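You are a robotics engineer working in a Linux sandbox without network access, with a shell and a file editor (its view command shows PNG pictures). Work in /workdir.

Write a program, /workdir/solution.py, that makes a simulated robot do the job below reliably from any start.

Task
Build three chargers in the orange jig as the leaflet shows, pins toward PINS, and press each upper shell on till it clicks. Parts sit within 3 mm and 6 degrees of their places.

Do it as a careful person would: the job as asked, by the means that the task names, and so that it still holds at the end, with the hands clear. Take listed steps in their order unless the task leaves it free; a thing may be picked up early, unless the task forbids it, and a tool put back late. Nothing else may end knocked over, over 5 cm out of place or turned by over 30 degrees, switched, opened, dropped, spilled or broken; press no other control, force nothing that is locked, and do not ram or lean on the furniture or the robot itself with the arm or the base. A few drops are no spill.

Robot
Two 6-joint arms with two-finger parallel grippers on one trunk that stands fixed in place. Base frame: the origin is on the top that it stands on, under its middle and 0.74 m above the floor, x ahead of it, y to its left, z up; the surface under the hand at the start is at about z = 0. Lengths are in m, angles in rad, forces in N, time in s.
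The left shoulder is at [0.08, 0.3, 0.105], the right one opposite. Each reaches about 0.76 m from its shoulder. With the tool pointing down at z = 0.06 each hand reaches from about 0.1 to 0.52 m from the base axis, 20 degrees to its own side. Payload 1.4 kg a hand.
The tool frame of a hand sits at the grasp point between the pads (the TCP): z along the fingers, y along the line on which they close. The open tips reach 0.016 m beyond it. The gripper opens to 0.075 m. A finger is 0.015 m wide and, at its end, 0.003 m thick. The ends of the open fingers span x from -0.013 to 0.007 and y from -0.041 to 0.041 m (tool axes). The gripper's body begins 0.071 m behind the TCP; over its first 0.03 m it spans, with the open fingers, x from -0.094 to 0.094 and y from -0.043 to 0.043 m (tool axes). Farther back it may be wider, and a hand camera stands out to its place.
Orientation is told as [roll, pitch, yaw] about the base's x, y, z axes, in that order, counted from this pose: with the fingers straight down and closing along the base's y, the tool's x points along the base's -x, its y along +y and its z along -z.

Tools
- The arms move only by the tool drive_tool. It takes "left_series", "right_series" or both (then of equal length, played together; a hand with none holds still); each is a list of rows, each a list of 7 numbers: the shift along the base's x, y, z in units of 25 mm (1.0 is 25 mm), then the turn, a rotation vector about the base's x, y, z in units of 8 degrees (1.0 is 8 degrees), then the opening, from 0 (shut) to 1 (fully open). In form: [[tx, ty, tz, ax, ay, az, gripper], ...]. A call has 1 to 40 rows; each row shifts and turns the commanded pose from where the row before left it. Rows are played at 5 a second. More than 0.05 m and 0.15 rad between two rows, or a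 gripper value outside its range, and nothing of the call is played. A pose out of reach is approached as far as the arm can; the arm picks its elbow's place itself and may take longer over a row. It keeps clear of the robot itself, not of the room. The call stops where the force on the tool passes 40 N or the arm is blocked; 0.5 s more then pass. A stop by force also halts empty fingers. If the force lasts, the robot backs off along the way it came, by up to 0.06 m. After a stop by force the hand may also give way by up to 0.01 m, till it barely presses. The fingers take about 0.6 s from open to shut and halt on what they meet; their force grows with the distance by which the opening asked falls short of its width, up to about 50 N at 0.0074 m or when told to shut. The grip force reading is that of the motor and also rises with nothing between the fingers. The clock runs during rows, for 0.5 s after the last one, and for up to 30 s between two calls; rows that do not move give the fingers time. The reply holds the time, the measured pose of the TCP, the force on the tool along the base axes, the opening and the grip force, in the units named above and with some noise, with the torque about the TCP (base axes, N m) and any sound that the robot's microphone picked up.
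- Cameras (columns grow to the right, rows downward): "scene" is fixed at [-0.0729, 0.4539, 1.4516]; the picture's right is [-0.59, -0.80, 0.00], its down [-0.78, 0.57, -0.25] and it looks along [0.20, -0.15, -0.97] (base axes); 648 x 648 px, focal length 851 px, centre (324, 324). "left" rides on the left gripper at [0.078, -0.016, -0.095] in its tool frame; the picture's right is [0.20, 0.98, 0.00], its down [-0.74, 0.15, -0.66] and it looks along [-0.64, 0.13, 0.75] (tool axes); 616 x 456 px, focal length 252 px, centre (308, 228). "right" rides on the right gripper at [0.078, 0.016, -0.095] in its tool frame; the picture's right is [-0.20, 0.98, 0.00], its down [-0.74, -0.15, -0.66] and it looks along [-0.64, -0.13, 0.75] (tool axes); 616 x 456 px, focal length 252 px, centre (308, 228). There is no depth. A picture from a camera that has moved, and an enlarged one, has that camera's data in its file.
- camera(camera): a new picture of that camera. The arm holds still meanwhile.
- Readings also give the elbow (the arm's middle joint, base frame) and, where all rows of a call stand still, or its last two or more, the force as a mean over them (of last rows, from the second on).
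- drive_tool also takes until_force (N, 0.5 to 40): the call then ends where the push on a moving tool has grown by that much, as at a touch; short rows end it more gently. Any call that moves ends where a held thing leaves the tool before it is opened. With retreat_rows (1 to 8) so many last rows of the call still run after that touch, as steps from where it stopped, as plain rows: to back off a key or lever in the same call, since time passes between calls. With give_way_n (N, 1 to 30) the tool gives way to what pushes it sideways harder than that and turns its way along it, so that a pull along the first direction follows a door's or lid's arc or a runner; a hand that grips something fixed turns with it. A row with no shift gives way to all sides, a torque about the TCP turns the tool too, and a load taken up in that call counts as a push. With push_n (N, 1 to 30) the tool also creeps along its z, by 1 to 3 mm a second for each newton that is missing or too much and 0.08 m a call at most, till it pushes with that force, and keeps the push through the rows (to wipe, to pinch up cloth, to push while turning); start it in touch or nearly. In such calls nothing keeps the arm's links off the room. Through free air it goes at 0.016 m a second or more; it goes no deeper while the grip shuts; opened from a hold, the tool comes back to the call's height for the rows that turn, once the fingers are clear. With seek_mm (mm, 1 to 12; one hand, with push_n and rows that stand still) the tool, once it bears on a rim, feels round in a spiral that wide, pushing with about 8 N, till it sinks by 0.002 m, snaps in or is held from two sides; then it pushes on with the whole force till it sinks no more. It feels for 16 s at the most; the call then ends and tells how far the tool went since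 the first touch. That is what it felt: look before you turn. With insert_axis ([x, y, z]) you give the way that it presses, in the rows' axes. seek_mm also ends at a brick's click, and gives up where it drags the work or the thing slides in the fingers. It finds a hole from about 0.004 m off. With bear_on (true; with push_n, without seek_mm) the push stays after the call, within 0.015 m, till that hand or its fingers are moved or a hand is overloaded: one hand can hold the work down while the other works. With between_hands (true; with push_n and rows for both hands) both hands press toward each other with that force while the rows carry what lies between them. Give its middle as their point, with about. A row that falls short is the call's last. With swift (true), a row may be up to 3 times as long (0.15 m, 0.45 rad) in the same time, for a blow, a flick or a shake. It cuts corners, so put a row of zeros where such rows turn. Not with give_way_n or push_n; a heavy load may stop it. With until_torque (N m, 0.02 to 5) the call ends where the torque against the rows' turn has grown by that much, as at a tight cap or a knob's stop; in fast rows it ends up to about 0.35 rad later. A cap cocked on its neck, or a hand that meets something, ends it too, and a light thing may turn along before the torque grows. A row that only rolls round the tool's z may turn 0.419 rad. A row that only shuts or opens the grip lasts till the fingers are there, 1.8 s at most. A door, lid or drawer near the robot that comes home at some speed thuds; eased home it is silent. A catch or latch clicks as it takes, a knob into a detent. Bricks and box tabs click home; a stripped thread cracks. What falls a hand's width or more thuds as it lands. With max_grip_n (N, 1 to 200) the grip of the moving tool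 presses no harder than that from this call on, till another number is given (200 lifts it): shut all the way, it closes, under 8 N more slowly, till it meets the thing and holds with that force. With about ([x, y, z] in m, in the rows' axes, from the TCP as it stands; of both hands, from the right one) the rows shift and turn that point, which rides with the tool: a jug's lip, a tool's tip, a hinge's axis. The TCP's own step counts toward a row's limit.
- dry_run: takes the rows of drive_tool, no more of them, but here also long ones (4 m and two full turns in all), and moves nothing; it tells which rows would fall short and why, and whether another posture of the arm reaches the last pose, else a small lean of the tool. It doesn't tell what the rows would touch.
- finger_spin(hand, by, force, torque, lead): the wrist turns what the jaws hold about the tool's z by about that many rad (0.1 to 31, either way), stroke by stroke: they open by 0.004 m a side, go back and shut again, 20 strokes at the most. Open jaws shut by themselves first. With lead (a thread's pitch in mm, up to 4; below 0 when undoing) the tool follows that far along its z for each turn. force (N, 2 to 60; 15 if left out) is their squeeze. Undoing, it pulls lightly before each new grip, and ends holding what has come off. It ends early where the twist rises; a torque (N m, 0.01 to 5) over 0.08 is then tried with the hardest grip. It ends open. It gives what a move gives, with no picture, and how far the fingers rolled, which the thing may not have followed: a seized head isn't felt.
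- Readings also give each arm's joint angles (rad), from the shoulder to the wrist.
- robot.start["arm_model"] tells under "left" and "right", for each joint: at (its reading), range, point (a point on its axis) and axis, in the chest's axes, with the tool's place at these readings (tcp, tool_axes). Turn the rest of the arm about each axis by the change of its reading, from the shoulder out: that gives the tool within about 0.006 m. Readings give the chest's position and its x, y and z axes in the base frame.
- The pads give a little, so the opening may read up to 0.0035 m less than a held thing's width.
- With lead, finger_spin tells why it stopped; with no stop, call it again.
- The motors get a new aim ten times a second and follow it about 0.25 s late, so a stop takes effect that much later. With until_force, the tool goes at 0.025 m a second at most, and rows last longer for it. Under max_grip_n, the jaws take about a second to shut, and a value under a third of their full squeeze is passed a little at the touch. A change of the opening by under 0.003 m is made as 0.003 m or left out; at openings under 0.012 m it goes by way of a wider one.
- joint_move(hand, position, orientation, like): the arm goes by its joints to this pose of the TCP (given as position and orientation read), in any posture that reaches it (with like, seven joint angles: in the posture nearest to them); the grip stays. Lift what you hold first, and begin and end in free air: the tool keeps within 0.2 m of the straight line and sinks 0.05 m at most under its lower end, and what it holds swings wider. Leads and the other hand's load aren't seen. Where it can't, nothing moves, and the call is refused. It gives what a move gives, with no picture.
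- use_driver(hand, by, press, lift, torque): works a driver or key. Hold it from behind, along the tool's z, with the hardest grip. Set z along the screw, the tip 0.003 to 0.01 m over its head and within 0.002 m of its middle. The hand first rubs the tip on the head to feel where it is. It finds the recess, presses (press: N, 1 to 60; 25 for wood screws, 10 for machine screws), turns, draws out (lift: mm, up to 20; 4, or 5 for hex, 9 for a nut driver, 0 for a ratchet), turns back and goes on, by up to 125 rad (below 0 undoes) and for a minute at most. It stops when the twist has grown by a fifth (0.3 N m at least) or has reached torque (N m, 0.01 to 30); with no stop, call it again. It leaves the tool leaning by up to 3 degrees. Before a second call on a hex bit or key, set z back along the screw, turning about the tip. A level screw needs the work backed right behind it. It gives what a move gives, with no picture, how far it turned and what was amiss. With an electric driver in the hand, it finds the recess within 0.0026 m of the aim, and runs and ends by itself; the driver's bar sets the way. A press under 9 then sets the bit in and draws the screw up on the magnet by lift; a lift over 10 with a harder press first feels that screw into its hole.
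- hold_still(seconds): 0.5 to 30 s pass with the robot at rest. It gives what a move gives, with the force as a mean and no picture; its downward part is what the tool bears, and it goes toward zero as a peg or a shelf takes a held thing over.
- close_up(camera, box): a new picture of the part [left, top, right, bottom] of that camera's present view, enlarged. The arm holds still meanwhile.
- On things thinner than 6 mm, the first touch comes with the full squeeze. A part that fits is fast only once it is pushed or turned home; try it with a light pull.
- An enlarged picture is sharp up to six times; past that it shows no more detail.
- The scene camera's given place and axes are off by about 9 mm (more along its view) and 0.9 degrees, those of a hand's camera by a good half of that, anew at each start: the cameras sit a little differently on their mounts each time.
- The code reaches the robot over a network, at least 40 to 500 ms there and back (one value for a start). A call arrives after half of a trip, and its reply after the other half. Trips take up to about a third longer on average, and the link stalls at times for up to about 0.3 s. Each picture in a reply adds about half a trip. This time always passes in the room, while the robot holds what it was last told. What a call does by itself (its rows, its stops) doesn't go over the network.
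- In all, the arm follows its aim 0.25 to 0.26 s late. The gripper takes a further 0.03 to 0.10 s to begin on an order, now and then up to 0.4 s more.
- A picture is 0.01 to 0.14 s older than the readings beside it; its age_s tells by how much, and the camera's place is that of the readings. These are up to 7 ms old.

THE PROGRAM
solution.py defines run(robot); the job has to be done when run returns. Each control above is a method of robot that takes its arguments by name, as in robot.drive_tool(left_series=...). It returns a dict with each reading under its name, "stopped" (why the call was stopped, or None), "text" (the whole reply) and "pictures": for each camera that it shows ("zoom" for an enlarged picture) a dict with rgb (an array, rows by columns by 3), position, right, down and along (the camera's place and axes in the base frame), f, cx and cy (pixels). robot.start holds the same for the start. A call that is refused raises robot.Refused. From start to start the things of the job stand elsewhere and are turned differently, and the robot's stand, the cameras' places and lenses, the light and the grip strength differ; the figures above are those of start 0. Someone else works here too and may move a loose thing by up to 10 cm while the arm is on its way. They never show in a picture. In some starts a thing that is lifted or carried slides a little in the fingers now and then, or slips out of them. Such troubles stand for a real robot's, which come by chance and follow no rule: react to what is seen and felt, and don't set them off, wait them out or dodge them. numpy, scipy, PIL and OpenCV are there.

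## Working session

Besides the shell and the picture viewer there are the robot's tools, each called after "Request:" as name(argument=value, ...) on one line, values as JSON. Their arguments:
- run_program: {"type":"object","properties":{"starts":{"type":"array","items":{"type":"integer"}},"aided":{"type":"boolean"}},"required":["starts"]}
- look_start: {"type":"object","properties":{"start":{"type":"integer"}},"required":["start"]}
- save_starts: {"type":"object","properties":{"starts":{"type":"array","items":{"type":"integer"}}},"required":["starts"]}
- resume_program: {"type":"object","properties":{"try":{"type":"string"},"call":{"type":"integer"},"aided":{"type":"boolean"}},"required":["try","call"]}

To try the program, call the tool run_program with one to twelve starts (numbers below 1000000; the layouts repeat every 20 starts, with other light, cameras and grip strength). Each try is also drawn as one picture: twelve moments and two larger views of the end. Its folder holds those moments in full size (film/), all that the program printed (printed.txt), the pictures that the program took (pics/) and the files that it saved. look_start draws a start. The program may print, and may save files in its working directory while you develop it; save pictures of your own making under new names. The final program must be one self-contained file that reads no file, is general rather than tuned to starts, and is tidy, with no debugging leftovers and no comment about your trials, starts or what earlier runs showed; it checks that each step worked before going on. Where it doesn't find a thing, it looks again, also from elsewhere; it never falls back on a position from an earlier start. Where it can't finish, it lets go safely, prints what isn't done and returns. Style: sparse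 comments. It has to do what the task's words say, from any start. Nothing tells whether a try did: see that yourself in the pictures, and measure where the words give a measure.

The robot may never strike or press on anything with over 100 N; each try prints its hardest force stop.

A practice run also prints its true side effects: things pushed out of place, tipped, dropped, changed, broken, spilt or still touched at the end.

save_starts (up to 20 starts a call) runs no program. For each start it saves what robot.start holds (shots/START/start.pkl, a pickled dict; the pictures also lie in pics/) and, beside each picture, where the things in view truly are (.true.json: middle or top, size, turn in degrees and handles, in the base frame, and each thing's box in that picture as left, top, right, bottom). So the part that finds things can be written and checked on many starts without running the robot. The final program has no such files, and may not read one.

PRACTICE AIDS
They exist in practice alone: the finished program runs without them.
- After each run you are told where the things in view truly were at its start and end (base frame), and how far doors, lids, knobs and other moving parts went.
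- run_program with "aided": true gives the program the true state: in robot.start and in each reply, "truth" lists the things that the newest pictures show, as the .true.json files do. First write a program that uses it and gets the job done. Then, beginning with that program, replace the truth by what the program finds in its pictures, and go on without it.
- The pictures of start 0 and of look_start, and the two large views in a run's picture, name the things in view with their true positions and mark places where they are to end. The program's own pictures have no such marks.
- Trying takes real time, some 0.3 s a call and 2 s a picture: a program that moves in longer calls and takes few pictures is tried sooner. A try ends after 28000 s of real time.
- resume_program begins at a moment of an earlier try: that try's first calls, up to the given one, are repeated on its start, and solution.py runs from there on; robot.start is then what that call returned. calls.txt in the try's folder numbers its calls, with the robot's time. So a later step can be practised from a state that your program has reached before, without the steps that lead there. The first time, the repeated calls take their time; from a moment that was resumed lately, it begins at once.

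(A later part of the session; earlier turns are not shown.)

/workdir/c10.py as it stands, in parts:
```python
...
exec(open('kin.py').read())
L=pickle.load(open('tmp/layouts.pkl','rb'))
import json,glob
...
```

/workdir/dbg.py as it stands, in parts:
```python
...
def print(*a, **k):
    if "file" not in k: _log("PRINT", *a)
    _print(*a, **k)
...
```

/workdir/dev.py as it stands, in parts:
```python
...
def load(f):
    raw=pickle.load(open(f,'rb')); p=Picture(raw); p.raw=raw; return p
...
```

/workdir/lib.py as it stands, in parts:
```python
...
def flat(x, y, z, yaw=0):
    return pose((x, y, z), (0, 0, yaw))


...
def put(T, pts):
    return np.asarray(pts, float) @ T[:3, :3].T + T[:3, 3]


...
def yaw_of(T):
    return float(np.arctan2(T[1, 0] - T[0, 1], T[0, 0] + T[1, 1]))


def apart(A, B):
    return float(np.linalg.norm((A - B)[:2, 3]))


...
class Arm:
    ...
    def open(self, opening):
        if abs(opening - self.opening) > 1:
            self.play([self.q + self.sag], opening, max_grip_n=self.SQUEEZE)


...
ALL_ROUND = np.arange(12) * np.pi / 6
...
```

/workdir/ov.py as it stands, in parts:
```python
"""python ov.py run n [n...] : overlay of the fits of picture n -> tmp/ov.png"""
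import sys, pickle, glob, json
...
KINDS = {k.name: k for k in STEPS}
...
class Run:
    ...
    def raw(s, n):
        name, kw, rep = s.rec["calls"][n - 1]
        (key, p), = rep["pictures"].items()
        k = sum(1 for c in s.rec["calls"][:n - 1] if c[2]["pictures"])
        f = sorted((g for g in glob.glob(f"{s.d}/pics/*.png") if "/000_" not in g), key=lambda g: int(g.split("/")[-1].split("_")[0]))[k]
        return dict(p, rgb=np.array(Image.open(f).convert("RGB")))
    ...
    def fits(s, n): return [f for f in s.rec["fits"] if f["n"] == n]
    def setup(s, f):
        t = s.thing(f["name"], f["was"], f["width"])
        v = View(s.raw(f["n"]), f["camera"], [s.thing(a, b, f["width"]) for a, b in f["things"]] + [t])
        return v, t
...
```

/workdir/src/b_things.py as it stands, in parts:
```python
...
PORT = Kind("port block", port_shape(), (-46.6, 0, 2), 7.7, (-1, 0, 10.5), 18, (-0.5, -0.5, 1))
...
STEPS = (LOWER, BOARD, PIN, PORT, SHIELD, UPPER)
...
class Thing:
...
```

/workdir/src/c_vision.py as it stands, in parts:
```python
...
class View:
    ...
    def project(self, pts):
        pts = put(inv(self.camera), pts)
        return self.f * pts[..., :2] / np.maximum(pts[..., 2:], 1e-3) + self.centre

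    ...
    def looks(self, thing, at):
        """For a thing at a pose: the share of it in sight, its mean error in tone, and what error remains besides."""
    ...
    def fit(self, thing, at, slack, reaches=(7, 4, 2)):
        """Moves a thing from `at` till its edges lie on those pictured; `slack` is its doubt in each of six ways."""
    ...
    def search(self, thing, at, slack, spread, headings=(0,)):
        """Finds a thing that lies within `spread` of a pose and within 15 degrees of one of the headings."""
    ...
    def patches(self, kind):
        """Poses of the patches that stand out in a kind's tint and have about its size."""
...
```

```bash
cd /workdir && cat > spot.py <<'EOF'
"""features of all candidate finds in survey views, with truth from the layout (first view pairs only)"""
from ov import *
L = pickle.load(open('tmp/layouts.pkl', 'rb')); rows = []
for d in sys.argv[1:]:
    r = Run(d); lay = L[int(d.split("start")[1]) % 20]
    jigf = [f for f in r.rec["fits"] if f["name"] == "jig" and f["how"] == "fit"][0]; jig = jigf["was"]
    true = [(p["name"].replace("charger ", ""), np.array(p["centre"][:2]) * 1000, np.radians(p["yaw"] + 90)) for p in lay["parts"]]
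    seen = set()
    for f in r.rec["fits"]:
        if f["name"] in KINDS and r.rec["calls"][f["n"] - 1][0] == "camera" and f["n"] not in seen:
            seen.add(f["n"]); v, t = r.setup(f); v.things = [x for x in v.things if x.kind is None]
            for kind in STEPS:
                for at in v.patches(kind):
                    if apart(at, jig) > 560: continue
                    t = Thing(kind.shape, at, kind); fit = v.search(t, at, (8, 8, 5, 0.02, 0.02, 0.1), 10, ALL_ROUND)
                    if fit.share < 0.55: continue
                    flip = v.fit(t, fit.at @ flat(0, 0, 0, np.pi), (8, 8, 5, 0.02, 0.02, 0.1))
                    c = put(fit.at, kind.shape.centre)[:2] - jig[:2, 3] + np.array(lay["jig"][:2], float) + [8, 5]
                    dist, yaw = min((np.linalg.norm(c - p), y) for n, p, y in true if n == kind.name)
                    ok = dist < 28; rev = abs((yaw_of(fit.at) - yaw + np.pi) % (2 * np.pi) - np.pi)
                    sh, off, rest = v.looks(t, fit.at); _, _, rest2 = v.looks(t, flip.at)
                    print(f"{kind.name:12s} {'TRUE ' if ok else 'false'} rev {rev:.1f} {d[-2:]}:{f['n']:<3d} {fit.at[:3,3].round()} sh {fit.share:.2f}/{fit.count:<3d} vis {sh:.2f} lum {off.mean():+.2f} rb {off[0]-off[2]:+.2f} g {off[1]-off.mean():+.2f} rest {rest:.2f} | flip {flip.share:.2f} {rest2:.2f}", flush=True)
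EOF
(python spot.py 013_start28 013_start30 > tmp/s1.txt &  python spot.py 013_start29 013_start46 011_start45 > tmp/s2.txt; wait); cat tmp/s1.txt tmp/s2.txt | sort | awk '{k=$1 $2 $3; c[k]++; if (c[k]<=14) print}' | cut -c1-140; cat tmp/s1.txt tmp/s2.txt | wc -l
```

```text
board        TRUE  rev 0.0 28:131 [334. 325.   4.] sh 1.00/45  vis 0.98 lum -0.34 rb -0.15 g -0.03 rest 0.30 | flip 0.74 0.54
board        TRUE  rev 0.0 28:131 [348. 475.   8.] sh 0.97/29  vis 1.00 lum -0.17 rb -0.13 g -0.03 rest 0.35 | flip 0.76 0.53
board        TRUE  rev 0.0 28:25  [350. 330.   1.] sh 1.00/42  vis 1.00 lum -0.59 rb -0.16 g -0.02 rest 0.31 | flip 0.82 0.55
board        TRUE  rev 0.0 28:25  [350. 330.   1.] sh 1.00/42  vis 1.00 lum -0.59 rb -0.16 g -0.02 rest 0.32 | flip 0.82 0.55
board        TRUE  rev 0.0 28:25  [364. 481.   5.] sh 0.92/24  vis 1.00 lum -0.51 rb -0.10 g -0.03 rest 0.35 | flip 0.80 0.55
board        TRUE  rev 0.0 28:92  [334. 325.   3.] sh 1.00/68  vis 0.99 lum -0.29 rb -0.17 g -0.02 rest 0.30 | flip 0.71 0.49
board        TRUE  rev 0.0 28:92  [342. 400.   5.] sh 1.00/55  vis 1.00 lum -0.22 rb -0.18 g -0.03 rest 0.30 | flip 0.76 0.52
board        TRUE  rev 0.0 28:92  [349. 475.   7.] sh 0.98/45  vis 1.00 lum -0.09 rb -0.15 g -0.03 rest 0.33 | flip 0.75 0.52
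board        TRUE  rev 0.0 29:25  [376. 284.   3.] sh 1.00/19  vis 0.63 lum -0.37 rb -0.09 g -0.02 rest 0.32 | flip 0.93 0.53
board        TRUE  rev 0.0 29:25  [389. 358.   3.] sh 0.92/26  vis 1.00 lum -0.56 rb -0.09 g -0.02 rest 0.33 | flip 0.81 0.56
board        TRUE  rev 0.0 29:25  [402. 433.   3.] sh 0.90/20  vis 1.00 lum -0.37 rb -0.03 g -0.03 rest 0.33 | flip 0.82 0.55
board        TRUE  rev 0.0 29:25  [402. 433.   3.] sh 0.90/20  vis 1.00 lum -0.37 rb -0.04 g -0.03 rest 0.33 | flip 0.82 0.55
board        TRUE  rev 0.0 30:25  [324. 257.   1.] sh 1.00/26  vis 0.87 lum -0.43 rb -0.10 g -0.02 rest 0.35 | flip 0.76 0.55
board        TRUE  rev 0.0 30:25  [333. 333.   2.] sh 1.00/34  vis 1.00 lum -0.46 rb -0.11 g -0.02 rest 0.33 | flip 0.77 0.55
board        false rev 0.0 28:25  [221. 416.  15.] sh 0.61/51  vis 1.00 lum +0.23 rb -0.32 g -0.08 rest 0.48 | flip 0.65 0.47
board        false rev 0.0 29:25  [270. 377.  10.] sh 0.65/43  vis 1.00 lum +0.17 rb -0.23 g -0.08 rest 0.48 | flip 0.64 0.47
board        false rev 0.0 30:25  [226. 420.  11.] sh 0.68/49  vis 1.00 lum +0.16 rb -0.24 g -0.07 rest 0.48 | flip 0.64 0.46
board        false rev 0.0 46:25  [216. 528.  13.] sh 0.60/47  vis 1.00 lum +0.31 rb -0.28 g -0.07 rest 0.49 | flip 0.57 0.47
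board        false rev 0.1 45:24  [257. 325.  10.] sh 0.63/48  vis 1.00 lum +0.22 rb -0.25 g -0.06 rest 0.49 | flip 0.58 0.48
board        false rev 0.1 46:25  [325. 350.   4.] sh 0.68/22  vis 0.23 lum -0.65 rb +0.28 g -0.08 rest 0.52 | flip 0.45 0.56
board        false rev 0.1 46:82  [631. 349.   4.] sh 0.61/18  vis 0.63 lum +0.31 rb -0.16 g -0.11 rest 0.52 | flip 0.61 0.53
board        false rev 0.3 29:357 [592. 133.   7.] sh 0.64/24  vis 1.00 lum +0.29 rb -0.01 g -0.07 rest 0.53 | flip 0.66 0.49
board        false rev 0.3 29:360 [313. -12.   5.] sh 0.83/12  vis 0.35 lum -0.08 rb -0.00 g -0.01 rest 0.40 | flip 0.25 0.54
board        false rev 0.4 45:105 [501.  41.   5.] sh 0.61/19  vis 0.77 lum +0.11 rb -0.25 g -0.08 rest 0.54 | flip 0.64 0.50
board        false rev 0.7 30:237 [275. -55.   9.] sh 0.68/14  vis 0.49 lum -0.08 rb +0.13 g -0.04 rest 0.64 | flip 0.42 0.56
board        false rev 0.9 29:360 [334.  -7.   2.] sh 0.75/8   vis 0.27 lum -0.09 rb -0.06 g -0.03 rest 0.61 | flip 0.33 0.60
board        false rev 1.1 29:360 [285. -10.   3.] sh 0.60/10  vis 0.26 lum -0.07 rb -0.08 g -0.01 rest 0.60 | flip 0.45 0.52
board        false rev 1.4 29:25  [546. 172.   4.] sh 0.84/13  vis 0.70 lum +0.32 rb -0.10 g -0.02 rest 0.53 | flip 0.77 0.47
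heat shield  TRUE  rev 0.0 30:237 [ 404. -312.    5.] sh 1.00/11  vis 1.00 lum -0.23 rb -0.09 g -0.00 rest 0.15 | flip 1.00 0.15
heat shield  TRUE  rev 0.1 29:360 [ 418. -212.    5.] sh 1.00/11  vis 1.00 lum -0.10 rb -0.08 g -0.01 rest 0.14 | flip 1.00 0.14
heat shield  TRUE  rev 0.1 29:360 [ 442. -283.    6.] sh 1.00/10  vis 1.00 lum -0.15 rb -0.10 g -0.02 rest 0.17 | flip 1.00 0.17
heat shield  TRUE  rev 3.1 30:237 [ 427. -241.    5.] sh 1.00/6   vis 0.86 lum -0.24 rb -0.08 g -0.04 rest 0.16 | flip 0.00 0.16
heat shield  false rev 0.0 28:92  [358. 220.   4.] sh 0.73/16  vis 0.26 lum -0.63 rb +0.32 g -0.06 rest 0.37 | flip 0.67 0.37
heat shield  false rev 0.0 29:360 [ 386. -311.    2.] sh 0.78/9   vis 0.79 lum -0.56 rb -0.09 g -0.02 rest 0.32 | flip 0.80 0.32
heat shield  false rev 0.0 29:360 [259. -24.   5.] sh 0.61/19  vis 0.80 lum -0.26 rb +0.10 g -0.02 rest 0.47 | flip 0.60 0.47
heat shield  false rev 0.0 30:237 [ 322. -361.    2.] sh 0.80/11  vis 0.74 lum -0.65 rb -0.10 g -0.01 rest 0.30 | flip 0.79 0.30
heat shield  false rev 0.0 30:237 [ 364. -215.    8.] sh 0.70/14  vis 1.00 lum -0.52 rb -0.13 g -0.04 rest 0.35 | flip 0.70 0.35
heat shield  false rev 0.1 28:25  [326. 474.   7.] sh 0.81/12  vis 1.00 lum -0.69 rb +0.06 g +0.01 rest 0.35 | flip 0.80 0.35
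heat shield  false rev 0.1 28:92  [306. 328.   8.] sh 0.71/28  vis 0.93 lum -0.47 rb +0.07 g +0.06 rest 0.35 | flip 0.67 0.35
heat shield  false rev 0.1 28:92  [349. 472.  -1.] sh 0.67/16  vis 1.00 lum -0.34 rb +0.10 g +0.03 rest 0.38 | flip 0.72 0.38
heat shield  false rev 0.1 30:234 [521.  39.   3.] sh 0.61/9   vis 0.62 lum +0.03 rb +0.21 g -0.04 rest 0.47 | flip 0.61 0.48
heat shield  false rev 0.1 30:237 [339.  20.   2.] sh 0.63/9   vis 0.45 lum -0.61 rb +0.15 g -0.01 rest 0.37 | flip 0.54 0.36
heat shield  false rev 0.1 45:105 [341. 246.  -8.] sh 0.70/19  vis 1.00 lum -0.41 rb +0.12 g +0.06 rest 0.27 | flip 0.71 0.27
heat shield  false rev 0.1 45:24  [207. 184.   2.] sh 0.60/25  vis 1.00 lum -0.02 rb -0.01 g +0.01 rest 0.20 | flip 0.65 0.19
heat shield  false rev 0.1 46:82  [571. 344.   5.] sh 0.60/10  vis 0.50 lum -0.22 rb +0.13 g -0.02 rest 0.36 | flip 0.60 0.36
heat shield  false rev 0.2 28:131 [318. 471.   1.] sh 0.80/15  vis 1.00 lum -0.29 rb +0.06 g +0.01 rest 0.35 | flip 0.80 0.35
lower shell  TRUE  rev 0.0 28:25  [232. 342.   4.] sh 0.96/122 vis 1.00 lum -0.20 rb -0.10 g +0.01 rest 0.16 | flip 0.92 0.21
lower shell  TRUE  rev 0.0 28:25  [232. 342.   4.] sh 0.96/122 vis 1.00 lum -0.20 rb -0.10 g +0.01 rest 0.16 | flip 0.92 0.21
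lower shell  TRUE  rev 0.0 28:25  [239. 418.   6.] sh 0.82/113 vis 1.00 lum -0.10 rb -0.10 g +0.01 rest 0.18 | flip 0.76 0.21
lower shell  TRUE  rev 0.0 28:25  [239. 418.   6.] sh 0.82/113 vis 1.00 lum -0.10 rb -0.10 g +0.01 rest 0.18 | flip 0.76 0.21
lower shell  TRUE  rev 0.0 28:25  [239. 418.   6.] sh 0.82/113 vis 1.00 lum -0.10 rb -0.10 g +0.01 rest 0.18 | flip 0.76 0.21
lower shell  TRUE  rev 0.0 28:25  [247. 493.   8.] sh 0.84/96  vis 0.99 lum -0.12 rb -0.10 g +0.01 rest 0.22 | flip 0.91 0.27
lower shell  TRUE  rev 0.0 28:25  [247. 493.   8.] sh 0.84/96  vis 0.99 lum -0.12 rb -0.10 g +0.01 rest 0.22 | flip 0.91 0.27
lower shell  TRUE  rev 0.0 29:25  [261. 304.   2.] sh 1.00/109 vis 1.00 lum -0.16 rb -0.03 g +0.01 rest 0.15 | flip 0.92 0.18
lower shell  TRUE  rev 0.0 29:25  [273. 379.   3.] sh 0.83/107 vis 1.00 lum -0.17 rb -0.03 g +0.01 rest 0.16 | flip 0.79 0.20
lower shell  TRUE  rev 0.0 29:25  [286. 453.   5.] sh 0.97/88  vis 0.90 lum -0.14 rb -0.03 g +0.01 rest 0.21 | flip 0.93 0.26
lower shell  TRUE  rev 0.0 30:25  [206. 272.   3.] sh 0.97/101 vis 0.70 lum -0.25 rb -0.06 g +0.01 rest 0.13 | flip 0.95 0.16
lower shell  TRUE  rev 0.0 30:25  [215. 347.   4.] sh 1.00/117 vis 1.00 lum -0.26 rb -0.06 g +0.01 rest 0.16 | flip 0.93 0.20
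lower shell  TRUE  rev 0.0 30:25  [215. 347.   4.] sh 1.00/117 vis 1.00 lum -0.26 rb -0.06 g +0.01 rest 0.16 | flip 0.93 0.20
lower shell  TRUE  rev 0.0 30:25  [224. 423.   4.] sh 0.89/121 vis 1.00 lum -0.20 rb -0.06 g +0.01 rest 0.19 | flip 0.85 0.22
lower shell  false rev 0.0 30:237 [290. -46.   3.] sh 0.89/81  vis 0.16 lum -0.30 rb -0.05 g -0.00 rest 0.27 | flip 0.88 0.29
lower shell  false rev 0.0 30:237 [290. -46.   3.] sh 0.89/81  vis 0.17 lum -0.30 rb -0.05 g -0.00 rest 0.27 | flip 0.80 0.34
lower shell  false rev 0.1 28:92  [572. 360.   6.] sh 0.56/29  vis 0.85 lum -0.27 rb -0.02 g +0.01 rest 0.28 | flip 0.56 0.28
lower shell  false rev 0.1 46:25  [318. 347.   6.] sh 0.70/65  vis 0.11 lum -0.82 rb +0.58 g -0.02 rest 0.28 | flip 0.71 0.23
lower shell  false rev 0.2 28:131 [306. 212.   7.] sh 0.97/124 vis 0.31 lum -0.35 rb -0.08 g +0.00 rest 0.17 | flip 0.91 0.22
lower shell  false rev 0.2 29:360 [310. -19.   6.] sh 0.82/90  vis 0.31 lum -0.31 rb -0.07 g +0.01 rest 0.40 | flip 0.82 0.44
lower shell  false rev 2.6 29:360 [ 260. -267.   11.] sh 0.57/110 vis 1.00 lum +0.20 rb -0.13 g +0.01 rest 0.25 | flip 0.56 0.24
lower shell  false rev 3.0 45:105 [310.  15.   4.] sh 0.59/67  vis 0.10 lum -0.17 rb -0.03 g +0.01 rest 0.29 | flip 0.60 0.27
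lower shell  false rev 3.1 30:237 [304. -47.   3.] sh 0.70/84  vis 0.18 lum -0.56 rb +0.06 g +0.00 rest 0.39 | flip 0.70 0.38
pin block    TRUE  rev 0.0 29:360 [ 350. -236.    4.] sh 0.88/25  vis 1.00 lum -0.07 rb -0.19 g +0.01 rest 0.16 | flip 0.55 0.27
pin block    TRUE  rev 0.0 29:360 [ 350. -236.    4.] sh 0.88/25  vis 1.00 lum -0.07 rb -0.19 g +0.01 rest 0.16 | flip 0.55 0.27
pin block    TRUE  rev 0.0 29:360 [ 376. -308.    3.] sh 0.95/21  vis 0.95 lum -0.26 rb -0.17 g +0.01 rest 0.18 | flip 0.63 0.27
pin block    TRUE  rev 0.0 29:360 [ 376. -309.    3.] sh 0.95/21  vis 0.95 lum -0.26 rb -0.17 g +0.01 rest 0.18 | flip 0.63 0.27
pin block    TRUE  rev 0.0 30:237 [ 314. -361.    2.] sh 0.92/24  vis 0.97 lum -0.31 rb -0.16 g +0.00 rest 0.18 | flip 0.42 0.31
pin block    TRUE  rev 0.0 30:237 [ 314. -361.    2.] sh 0.92/24  vis 0.97 lum -0.31 rb -0.16 g +0.00 rest 0.18 | flip 0.42 0.32
pin block    TRUE  rev 0.0 30:237 [ 336. -289.    4.] sh 0.92/26  vis 1.00 lum -0.22 rb -0.16 g +0.00 rest 0.17 | flip 0.39 0.28
pin block    TRUE  rev 0.1 29:360 [ 324. -165.    4.] sh 1.00/13  vis 0.45 lum -0.01 rb -0.19 g +0.01 rest 0.16 | flip 0.46 0.28
pin block    TRUE  rev 0.1 30:237 [ 360. -218.    3.] sh 0.85/26  vis 1.00 lum -0.15 rb -0.17 g -0.00 rest 0.18 | flip 0.48 0.27
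pin block    TRUE  rev 0.1 30:237 [ 360. -218.    3.] sh 0.85/26  vis 1.00 lum -0.15 rb -0.17 g -0.00 rest 0.18 | flip 0.50 0.27
pin block    TRUE  rev 1.8 29:360 [ 336. -169.    4.] sh 0.75/8   vis 0.75 lum -0.12 rb -0.25 g +0.01 rest 0.29 | flip 0.19 0.32
pin block    false rev 0.0 29:360 [284.  -6.   1.] sh 0.60/24  vis 0.54 lum -0.15 rb -0.09 g +0.08 rest 0.38 | flip 0.19 0.38
pin block    false rev 0.0 29:360 [285.  -7.   1.] sh 0.61/24  vis 0.55 lum -0.15 rb -0.09 g +0.07 rest 0.38 | flip 0.35 0.37
pin block    false rev 0.0 30:237 [ 437. -246.    5.] sh 0.67/6   vis 0.65 lum +0.32 rb -0.15 g +0.02 rest 0.29 | flip 0.47 0.48
pin block    false rev 0.0 30:25  [317. 254.   0.] sh 0.57/32  vis 0.99 lum -0.36 rb +0.08 g +0.09 rest 0.39 | flip 0.50 0.35
pin block    false rev 0.1 28:131 [317. 471.  11.] sh 0.59/34  vis 1.00 lum +0.01 rb -0.06 g +0.07 rest 0.50 | flip 0.35 0.52
pin block    false rev 0.1 28:25  [326. 480.  13.] sh 0.75/22  vis 1.00 lum -0.36 rb -0.04 g +0.06 rest 0.44 | flip 0.45 0.44
pin block    false rev 0.1 29:360 [309. -37.   6.] sh 0.56/25  vis 0.84 lum -0.19 rb -0.08 g +0.05 rest 0.39 | flip 0.44 0.44
pin block    false rev 0.1 30:25  [291. 265.   4.] sh 0.59/39  vis 1.00 lum -0.19 rb +0.02 g +0.07 rest 0.42 | flip 0.39 0.46
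pin block    false rev 0.1 45:24  [345. 326.   5.] sh 0.74/19  vis 0.79 lum -0.18 rb -0.05 g +0.06 rest 0.34 | flip 0.38 0.37
pin block    false rev 0.1 45:24  [345. 326.   5.] sh 0.74/19  vis 0.79 lum -0.18 rb -0.05 g +0.06 rest 0.34 | flip 0.41 0.37
pin block    false rev 0.1 46:82  [366. 594.   6.] sh 0.57/28  vis 0.88 lum +0.04 rb +0.02 g +0.05 rest 0.41 | flip 0.75 0.42
pin block    false rev 0.2 28:131 [362. 475.   6.] sh 0.63/34  vis 1.00 lum -0.13 rb -0.03 g +0.03 rest 0.41 | flip 0.66 0.39
pin block    false rev 0.2 28:92  [350. 472.   2.] sh 0.56/41  vis 1.00 lum +0.07 rb +0.04 g +0.07 rest 0.40 | flip 0.39 0.44
pin block    false rev 0.2 30:234 [488. 109.   6.] sh 0.69/18  vis 1.00 lum +0.03 rb +0.27 g -0.01 rest 0.29 | flip 0.55 0.33
port block   TRUE  rev 0.0 28:25  [414. 324.   5.] sh 0.87/19  vis 1.00 lum -0.40 rb +0.15 g -0.02 rest 0.32 | flip 1.00 0.25
port block   TRUE  rev 0.0 28:25  [414. 324.   5.] sh 0.87/19  vis 1.00 lum -0.40 rb +0.15 g -0.02 rest 0.32 | flip 1.00 0.25
port block   TRUE  rev 0.0 29:357 [435. 272.   7.] sh 1.00/16  vis 1.00 lum -0.09 rb +0.15 g -0.02 rest 0.29 | flip 1.00 0.25
port block   TRUE  rev 0.0 30:234 [388. 252.   9.] sh 0.89/18  vis 1.00 lum -0.11 rb +0.15 g -0.02 rest 0.29 | flip 1.00 0.25
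port block   TRUE  rev 0.0 30:234 [388. 252.   9.] sh 0.89/18  vis 1.00 lum -0.11 rb +0.15 g -0.02 rest 0.29 | flip 1.00 0.25
port block   TRUE  rev 0.1 28:131 [419. 470.   5.] sh 0.75/8   vis 0.71 lum -0.09 rb +0.15 g -0.01 rest 0.33 | flip 0.00 0.21
port block   TRUE  rev 0.1 28:25  [413. 324.   6.] sh 0.87/18  vis 1.00 lum -0.40 rb +0.16 g -0.02 rest 0.32 | flip 1.00 0.25
port block   TRUE  rev 0.1 29:357 [435. 273.   7.] sh 1.00/16  vis 1.00 lum -0.10 rb +0.15 g -0.02 rest 0.28 | flip 1.00 0.25
port block   TRUE  rev 0.1 30:234 [389. 252.   9.] sh 0.89/18  vis 1.00 lum -0.11 rb +0.15 g -0.02 rest 0.29 | flip 1.00 0.25
port block   TRUE  rev 0.3 28:131 [420. 470.   4.] sh 0.56/9   vis 0.72 lum -0.10 rb +0.16 g -0.01 rest 0.34 | flip 0.00 0.22
port block   TRUE  rev 1.4 28:131 [414. 390.   4.] sh 0.67/6   vis 0.88 lum -0.36 rb +0.36 g -0.01 rest 0.23 | flip 0.38 0.34
port block   TRUE  rev 3.0 28:92  [410. 392.   8.] sh 1.00/8   vis 0.83 lum -0.17 rb +0.33 g -0.01 rest 0.23 | flip 0.71 0.30
port block   TRUE  rev 3.0 28:92  [418. 468.   7.] sh 0.91/11  vis 1.00 lum -0.17 rb +0.25 g -0.01 rest 0.20 | flip 0.67 0.31
port block   TRUE  rev 3.0 30:234 [400. 325.   6.] sh 1.00/11  vis 1.00 lum -0.23 rb +0.34 g -0.01 rest 0.22 | flip 0.58 0.32
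port block   false rev 0.1 28:25  [355. 475.   3.] sh 0.61/9   vis 1.00 lum -0.26 rb +0.98 g +0.12 rest 0.37 | flip 0.00 0.29
port block   false rev 0.2 29:360 [ 443. -297.    6.] sh 0.59/8   vis 1.00 lum +0.11 rb +0.67 g +0.04 rest 0.52 | flip 0.00 0.50
port block   false rev 0.3 29:25  [392. 410.   3.] sh 0.75/11  vis 1.00 lum -0.23 rb +0.86 g +0.05 rest 0.37 | flip 0.62 0.27
port block   false rev 0.3 29:360 [299. -24.   4.] sh 0.60/16  vis 0.80 lum -0.10 rb +0.94 g +0.13 rest 0.41 | flip 0.59 0.35
port block   false rev 0.4 29:25  [428. 421.   3.] sh 0.74/8   vis 1.00 lum -0.28 rb +0.82 g +0.02 rest 0.46 | flip 0.00 0.40
port block   false rev 0.4 45:105 [350. 165.   3.] sh 0.55/19  vis 1.00 lum +0.11 rb +1.03 g +0.12 rest 0.40 | flip 0.46 0.31
port block   false rev 0.4 46:82  [347. 591.   1.] sh 0.69/13  vis 0.96 lum +0.20 rb +0.95 g +0.12 rest 0.45 | flip 0.50 0.36
port block   false rev 0.5 45:24  [352. 162.   2.] sh 0.60/11  vis 1.00 lum +0.19 rb +0.98 g +0.10 rest 0.47 | flip 0.34 0.39
port block   false rev 0.7 29:360 [344.  67.   4.] sh 0.88/8   vis 0.72 lum +0.21 rb +0.91 g +0.03 rest 0.41 | flip 0.89 0.48
port block   false rev 0.9 28:25  [386. 470.   4.] sh 0.56/7   vis 1.00 lum -0.45 rb +0.89 g +0.03 rest 0.35 | flip 0.43 0.41
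port block   false rev 0.9 30:25  [361. 398.   4.] sh 0.80/10  vis 1.00 lum -0.29 rb +0.93 g +0.04 rest 0.39 | flip 0.57 0.39
port block   false rev 1.0 29:25  [370. 447.   4.] sh 0.67/9   vis 1.00 lum -0.04 rb +0.76 g +0.09 rest 0.50 | flip 0.50 0.39
port block   false rev 1.2 29:25  [369. 368.   4.] sh 0.71/7   vis 1.00 lum -0.32 rb +0.97 g +0.08 rest 0.46 | flip 0.54 0.48
port block   false rev 1.3 29:25  [360. 275.   5.] sh 0.67/9   vis 1.00 lum -0.09 rb +1.03 g +0.09 rest 0.47 | flip 0.62 0.36
upper shell  TRUE  rev 0.0 29:360 [ 236. -196.    3.] sh 0.94/85  vis 0.99 lum +0.05 rb -0.10 g +0.01 rest 0.10 | flip 0.84 0.15
upper shell  TRUE  rev 0.0 30:237 [ 273. -187.   -0.] sh 0.96/75  vis 0.92 lum -0.21 rb -0.08 g +0.00 rest 0.16 | flip 0.96 0.20
upper shell  false rev 0.0 29:360 [ 260. -267.    4.] sh 0.97/68  vis 1.00 lum -0.01 rb -0.10 g +0.01 rest 0.10 | flip 0.86 0.15
upper shell  false rev 0.0 29:360 [ 286. -339.    4.] sh 0.97/76  vis 0.95 lum -0.14 rb -0.10 g +0.01 rest 0.13 | flip 0.99 0.17
upper shell  false rev 0.0 30:237 [ 224. -331.    3.] sh 0.99/75  vis 1.00 lum -0.27 rb -0.08 g +0.00 rest 0.09 | flip 0.86 0.18
upper shell  false rev 0.0 30:237 [ 248. -259.    1.] sh 1.00/65  vis 1.00 lum -0.17 rb -0.08 g +0.00 rest 0.09 | flip 0.91 0.16
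upper shell  false rev 0.0 45:105 [317.  21.   3.] sh 0.81/42  vis 0.54 lum -0.34 rb -0.00 g +0.01 rest 0.34 | flip 0.64 0.37
upper shell  false rev 0.2 30:25  [205. 272.  -0.] sh 0.96/58  vis 0.70 lum -0.47 rb -0.06 g +0.01 rest 0.16 | flip 0.90 0.18
upper shell  false rev 0.2 30:25  [224. 422.  -1.] sh 0.70/86  vis 1.00 lum -0.42 rb -0.05 g +0.01 rest 0.25 | flip 0.69 0.24
upper shell  false rev 0.2 30:25  [224. 422.  -1.] sh 0.70/86  vis 1.00 lum -0.42 rb -0.05 g +0.01 rest 0.25 | flip 0.69 0.24
upper shell  false rev 0.2 46:25  [234. 528.   3.] sh 0.69/78  vis 1.00 lum -0.25 rb -0.07 g +0.01 rest 0.24 | flip 0.69 0.23
upper shell  false rev 0.3 30:237 [302. -49.  -1.] sh 0.77/53  vis 0.76 lum -0.81 rb +0.04 g +0.03 rest 0.44 | flip 0.78 0.44
upper shell  false rev 0.3 46:25  [318. 345.   0.] sh 0.95/43  vis 0.23 lum -1.04 rb +0.56 g -0.03 rest 0.25 | flip 0.89 0.25
upper shell  false rev 2.7 29:25  [261. 303.  -5.] sh 0.92/70  vis 1.00 lum -0.37 rb -0.02 g +0.01 rest 0.19 | flip 0.86 0.20
upper shell  false rev 2.7 29:25  [273. 378.  -2.] sh 0.71/69  vis 1.00 lum -0.40 rb -0.02 g +0.01 rest 0.23 | flip 0.63 0.24
upper shell  false rev 2.7 29:25  [285. 452.  -0.] sh 0.70/56  vis 0.91 lum -0.36 rb -0.02 g +0.01 rest 0.26 | flip 0.65 0.27
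435
```

```bash
cd /workdir && python - <<'EOF'
from ov import *
o=[]
for d,n in (("011_start27",107),("013_start30",234),("013_start28",92)):
    r=Run(d); f=r.fits(n)[0]; v,t=r.setup(f); v.things=v.things[:1]
    best=None
    for at in v.patches(PORT):
        t=Thing(PORT.shape,at,PORT); fit=v.search(t,at,(8,8,5,.02,.02,.1),10,(0,))
        if abs(v.looks(t,fit.at)[1][0]-v.looks(t,fit.at)[1][2])<.5 and (best is None or fit.evidence>best.evidence): best=fit
    uv=v.project(put(best.at,PORT.shape.pts)); k=400/np.ptp(uv,axis=0).max()
    img=cv2.resize(r.raw(n)["rgb"],None,fx=k,fy=k,interpolation=cv2.INTER_CUBIC); img=np.clip(img*1.4,0,255).astype(np.uint8)
    for e in PORT.shape.edges:
        a,b=(v.project(put(best.at,[e[:3],e[3:6]]))+.5)*k
        for p in np.linspace(a,b,12): cv2.circle(img,tuple(p.round().astype(int)),1,(255,255,0),-1)
    o.append(cv2.getRectSubPix(img,(500,500),tuple(map(float,uv.mean(0)*k))))
Image.fromarray(np.hstack(o)).save("tmp/ov.png")
EOF
```

```text
(no output)
```

View /workdir/tmp/ov.png

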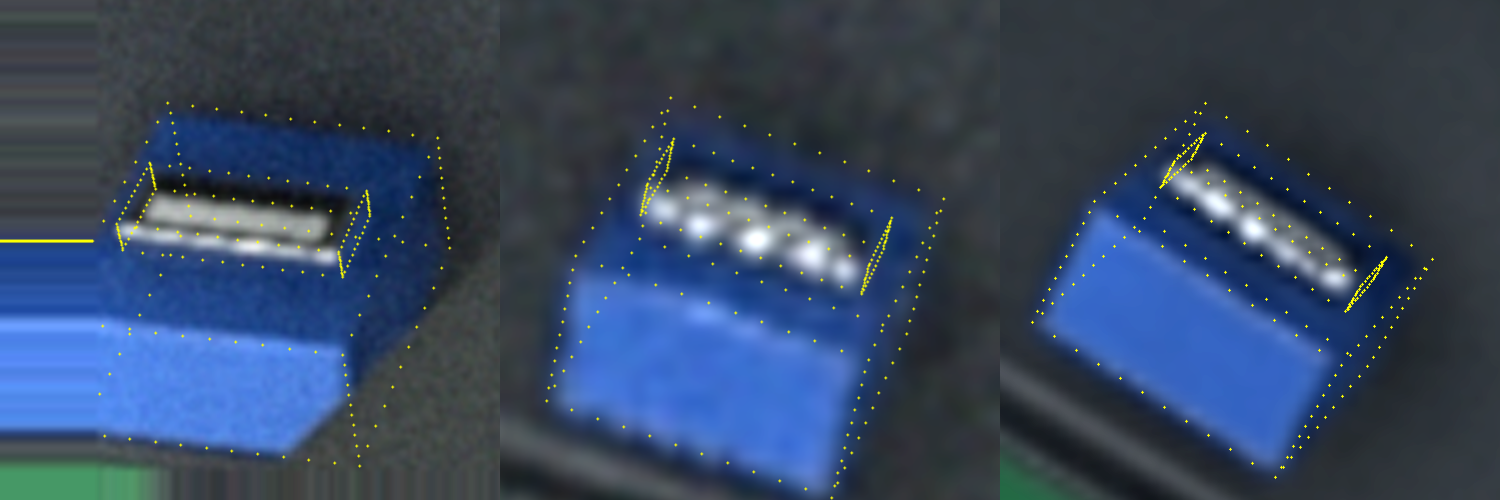

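```bash
cd /workdir && ls && cat build.sh && cat src/a_geometry.py src/b_things.py
```

```text
build.sh
c10.py
c2.py
c3.py
c4.py
c5.py
c6.py
c7.py
c8.py
c9.py
c_jig.py
c_jig2.py
c_lo.py
c_small.py
calib.py
crop.py
dbg.py
dev.py
disc.py
held.py
kin.py
lib.py
mont.py
old
ov.py
p9.py
pics
probe_lib.py
res.py
res2.py
runs
shots
solution.py
spot.py
src
start0
tmp
vis.py
x1.py
#!/bin/bash
cd /workdir; cat src/[a-e]_*.py > lib.py
if [ "$1" = final ]; then cp lib.py solution.py; else cat lib.py dbg.py $1 > solution.py; fi
python -m pyflakes lib.py 2>/dev/null; python -c "import lib"; wc -l lib.py
"""Builds three chargers in the jig, steering each part by the hand's camera.

Lengths are in mm and poses are 4 x 4 matrices. A part's frame has its origin under its middle and x toward PINS.
"""
import itertools
from dataclasses import dataclass

import cv2
import numpy as np
from scipy.optimize import linear_sum_assignment
from scipy.spatial import ConvexHull
from scipy.spatial.transform import Rotation as Rot


class Trouble(Exception):
    """A step didn't work out."""


# ---------------------------------------------------------------- geometry

def pose(p=(0, 0, 0), turn=(0, 0, 0)):
    T = np.eye(4)
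    T[:3, :3] = cv2.Rodrigues(np.array(turn, float))[0]
    T[:3, 3] = p
    return T


def flat(x, y, z, yaw=0):
    return pose((x, y, z), (0, 0, yaw))


def frame(metres, axes):
    return pose(np.array(metres) * 1000, Rot.from_matrix(np.transpose(axes)).as_rotvec())


def inv(T):
    M = np.eye(4)
    M[:3, :3] = T[:3, :3].T
    M[:3, 3] = -T[:3, :3].T @ T[:3, 3]
    return M


def put(T, pts):
    return np.asarray(pts, float) @ T[:3, :3].T + T[:3, 3]


def twist(T):
    return np.r_[T[:3, 3], Rot.from_matrix(T[:3, :3]).as_rotvec()]


def shift_between(A, B):
    """The shift and the turn, along the base's axes, that take A to B."""
    return np.r_[B[:3, 3] - A[:3, 3], twist(B @ inv(A))[3:]]


def raised(T, height):
    return flat(0, 0, height) @ T


def yaw_of(T):
    return float(np.arctan2(T[1, 0] - T[0, 1], T[0, 0] + T[1, 1]))


def apart(A, B):
    return float(np.linalg.norm((A - B)[:2, 3]))


def unit(v):
    return v / (np.linalg.norm(v, axis=-1, keepdims=True) + 1e-12)


def box(xs, ys, zs):
    return list(itertools.product(xs, ys, zs))


def span(half, step):
    return step * np.arange(-(half // step), half // step + 1)


def slopes(f, size):
    """The derivatives of f at zero, one column for each of its numbers."""
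    return np.column_stack([(f(1e-4 * d) - f(-1e-4 * d)) / 2e-4 for d in np.eye(size)])


class Solid:
    """A convex piece with its rough colours; `bevel` is how far its top and bottom edges are broken."""

    def __init__(self, pts, top, side=None, bevel=(0, 0), track=True):
        pts = np.array(pts, float)
        hull = ConvexHull(pts)
        self.pts = pts[hull.vertices]
        self.planes = hull.equations[np.unique(hull.equations.round(4) + 0.0, axis=0, return_index=True)[1]]
        up = np.clip(self.planes[:, 2:3], 0, 1)
        self.colours = up * np.array(top) + (1 - up) * np.array(side or top)
        on = np.abs(self.pts @ self.planes[:, :3].T + self.planes[:, 3]) < 0.01
        self.edges = []
        for a, b in itertools.combinations(range(len(self.planes)), 2):
            ends = self.pts[on[:, a] & on[:, b]]
            lean = self.planes[a, 2] + self.planes[b, 2]
            if len(ends) == 2 and (lean > 0.9 if track == "top" else track):
                broken = bevel[0] if lean > 0.9 else bevel[1] if lean < -0.9 else 0
                self.edges.append(np.r_[ends[0], ends[1], self.planes[a, :3], self.planes[b, :3], broken])


class Shape:
    def __init__(self, solids):
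        self.solids = solids
        self.pts = np.vstack([s.pts for s in solids])
        self.edges = np.array([e for s in solids for e in s.edges])
        self.centre = (self.pts.min(0) + self.pts.max(0)) / 2
        self.size = np.ptp(self.pts, axis=0)
        self.balls = np.array([np.r_[s.pts.mean(0), np.linalg.norm(s.pts - s.pts.mean(0), axis=1).max()]
                               for s in solids])

    def cast(self, eye, rays):
        """Depth and colour of what each unit ray hits first."""
        depth, colour = np.full(len(rays), np.inf), np.zeros((len(rays), 3))
        to = self.balls[:, :3] - eye
        near = (to ** 2).sum(1) - np.maximum(rays @ to.T, 0) ** 2 < self.balls[:, 3] ** 2
        for k in np.flatnonzero(near.any(0)):
            solid, i = self.solids[k], np.flatnonzero(near[:, k])
            slope = rays[i] @ solid.planes[:, :3].T
            slope[np.abs(slope) < 1e-9] = 1e-9
            t = -(solid.planes[:, :3] @ eye + solid.planes[:, 3]) / slope
            enter = np.where(slope < 0, t, -np.inf)
            first = enter.max(1)
            hit = (first < np.where(slope > 0, t, np.inf).min(1)) & (first > 0) & (first < depth[i])
            depth[i[hit]], colour[i[hit]] = first[hit], solid.colours[enter.argmax(1)[hit]]
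        return depth, colour


# ---------------------------------------------------------------- the things

GROUND, DARK, WHITE, GREY = (48, 78, 66), (45, 44, 43), (215, 215, 210), (125, 125, 122)
TRAY_FLOOR, JIG_TOP, BAYS = 4, 12, (78, 0, -78)
FINGERTIP = 16
FINGERS_DOWN = pose(turn=(0, np.pi, 0))


def ring(u, v, radius):
    return [(u + radius * np.cos(a), v + radius * np.sin(a)) for a in (np.arange(10) + 0.5) * np.pi / 5]


def upright(outline, heights):
    return [(x, y, z) for x, y in outline for z in heights]


def jig_shape():
    solids = [Solid(box((-72, 77.8), (-117.9, 117.9), (-JIG_TOP, 0)), (200, 100, 50), (120, 60, 30), (1, 1))]
    post = [(0, 0), (4, 0), (4, 15.8), (1.6, 15.8), (0, 12.8)]
    for bay, sx, sy in box(BAYS, (-1, 1), (-1, 1)):
        for pts in ([(sx * x, bay + sy * (23.5 + u), z) for u, z in post for x in (40, 60)],
                    [(sx * (56 + u), bay + sy * y, z) for u, z in post for y in (16.5, 23.5)]):
            solids.append(Solid(pts, (40, 40, 42), (25, 25, 27)))
    return Shape(solids)


def lower_shape():
    wall, height = (WHITE, GREY, (0.2, 0.2)), (0, 10)
    solids = [Solid(box((-53.5, 53.5), (-21.3, 21.3), (0, 2)), GREY, track=False),
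              Solid(box((-36, 36), (-16, 16), (2, 2.1)), (185, 185, 182), track=False)]
    for s in (-1, 1):
        solids += [Solid(box((-55.6, 55.6), (s * 21.3, s * 23.15), height), *wall),
                   Solid(box((s * 53.2, s * 55.6), (-21.3, 21.3), height), *wall),
                   Solid(box((40.3, 53.2), (s * 16.2, s * 21.3), height), WHITE, GREY, track="top"),
                   Solid(box((-53.2, -40.3), (s * 10, s * 21.3), height), WHITE, GREY, track="top"),
                   Solid(box((s * 38.8, s * 40.3), (-21.3, 21.3), (0, 7.8)), WHITE, GREY, track=False)]
    return Shape(solids)


def board_shape():
    blue, metal = (40, 110, 210), (165, 170, 185)
    cans = [(-31.15, 9.75, 15, 3.45, (30, 120, 105)), (26.6, -2.35, 17.6, 3.3, (60, 50, 65)),
            (20.4, -12.85, 17.8, 3.3, (60, 50, 65))]
    marked = [(box((-38, 38), (-20, 20), (0, 1.6)), (205, 190, 125), (90, 85, 50)),
              (box((-15.3, -0.65), (-11.25, 5.05), (14.8, 15.8)), DARK),
              (box((-12.9, -2.5), (-8.4, 2.3), (15.8, 16)), (240, 230, 110)),
              (box((12.6, 18.8), (-4.75, 4.75), (1.6, 4.9)), DARK),
              (box((-10, -3.6), (11.6, 16.3), (1.6, 4.9)), DARK)]
    marked += [(upright(ring(x, y, 1.03 * r), (z - 0.05, z)), metal) for x, y, z, r, _ in cans]
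    plain = [(box((-16.3, 0), (-12, 5.8), (1.6, 14.8)), (110, 110, 55)), (box((-20, 4), (-10.7, 4.7), (1.6, 4)), DARK),
             (box((-11, 2.5), (-17.3, -14.5), (1.6, 9.5)), blue), (box((-32.5, -26.5), (-1, 2), (1.6, 9)), blue),
             (upright(ring(15.1, 9.7, 2.3), (1.6, 10.7)), (60, 70, 80))]
    plain += [(upright(ring(x, y, r + 1.4), (1.6, z - 0.05)), colour) for x, y, z, r, colour in cans]
    return Shape([Solid(*piece, track="top") for piece in marked] + [Solid(*piece, track=False) for piece in plain])


def pin_shape():
    solids = [Solid(box((-5.8, 5.8), (-16, 16), (0, 20)), (125, 125, 132), (80, 78, 78), (0.5, 1.2))]
    for s in (-1, 1):
        solids += [Solid(box((-4, 2.07), (s * 7.43, s * 11.54), (20, 20.2)), (130, 95, 30)),
                   Solid([(x, y, z) for y, z in ring(s * 9.5, 12, 1.7) for x in (5.8, 24.5)], (135, 135, 135))]
    return Shape(solids)


def port_shape():
    return Shape([Solid(box((-5.8, 5.8), (-9, 9), (0, 19.9)), (55, 105, 185), (28, 58, 120), (0.5, 1.2)),
                  Solid(box((-8.3, -5.8), (-6.94, 6.94), (7.9, 13.5)), (110, 115, 130), (25, 25, 25))])


def shield_shape():
    legs = [Solid(box((-12, 12), (s * 19, s * 20), (0, 16)), GROUND, track=False) for s in (-1, 1)]
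    return Shape([Solid(box((-12, 12), (-20, 20), (16, 17)), (170, 170, 170), GROUND, track="top")] + legs)


def upper_shape():
    arrow = upright([(-43, 0), (-32.3, 8.9), (-32.3, -8.9)], (17, 17.05))
    return Shape([Solid(box((-55.55, 55.55), (-23.05, 23.05), (0, 17)), WHITE, GREY, (0.3, 0)),
                  Solid(arrow, (50, 95, 195), track="top")])


def finger_shape(opening):
    levels = [(FINGERTIP, (7, -4.8), (0, 2.95)), (-9, (6.5, -26.5), (0.5, 7.4)), (-48, (6.8, -59.4), (3.2, 22.9))]
    solids = [Solid(box((-60, 12), (-opening / 2 - 28, opening / 2 + 28), (-100, -48)), DARK, track=False)]
    for s in (-1, 1):
        cuts = [box(xs, [s * (opening / 2 + y) for y in ys], [z]) for z, xs, ys in levels]
        solids += [Solid(cuts[0] + cuts[1], DARK), Solid(cuts[1] + cuts[2], DARK)]
    return Shape(solids)


@dataclass(eq=False)
class Kind:
    name: str
    shape: Shape
    seat: tuple     # its origin in the lower shell's frame
    entry: float    # how far over its seat it first meets its guides
    tips: tuple     # where the fingertips go
    width: float
    tint: tuple     # weights of red, green and blue in which it stands out


LOWER = Kind("lower shell", lower_shape(), (0, 0, 0), 15.8, (0, 0, 3), 46, (1, 0, 0))
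BOARD = Kind("board", board_shape(), (0, 0, 2), 7.7, (-7, -3, 11.6), 18, (1, 0, 0))
PIN = Kind("pin block", pin_shape(), (46.6, 0, 2), 7.7, (-1, 0, 11.5), 32, (1, 0, 0))
PORT = Kind("port block", port_shape(), (-46.6, 0, 2), 7.7, (-1, 0, 10.5), 18, (-0.5, -0.5, 1))
SHIELD = Kind("heat shield", shield_shape(), (-7.2, 0, 3.6), 6.1, (0, 0, 9), 40, (1, 0, 0))
UPPER = Kind("upper shell", upper_shape(), (0, 0, 9.7), 12.3, (0, 0, 6), 46, (1, 0, 0))
STEPS = (LOWER, BOARD, PIN, PORT, SHIELD, UPPER)


@dataclass(eq=False)
class Thing:
    shape: Shape
    at: np.ndarray
    kind: Kind = None
```

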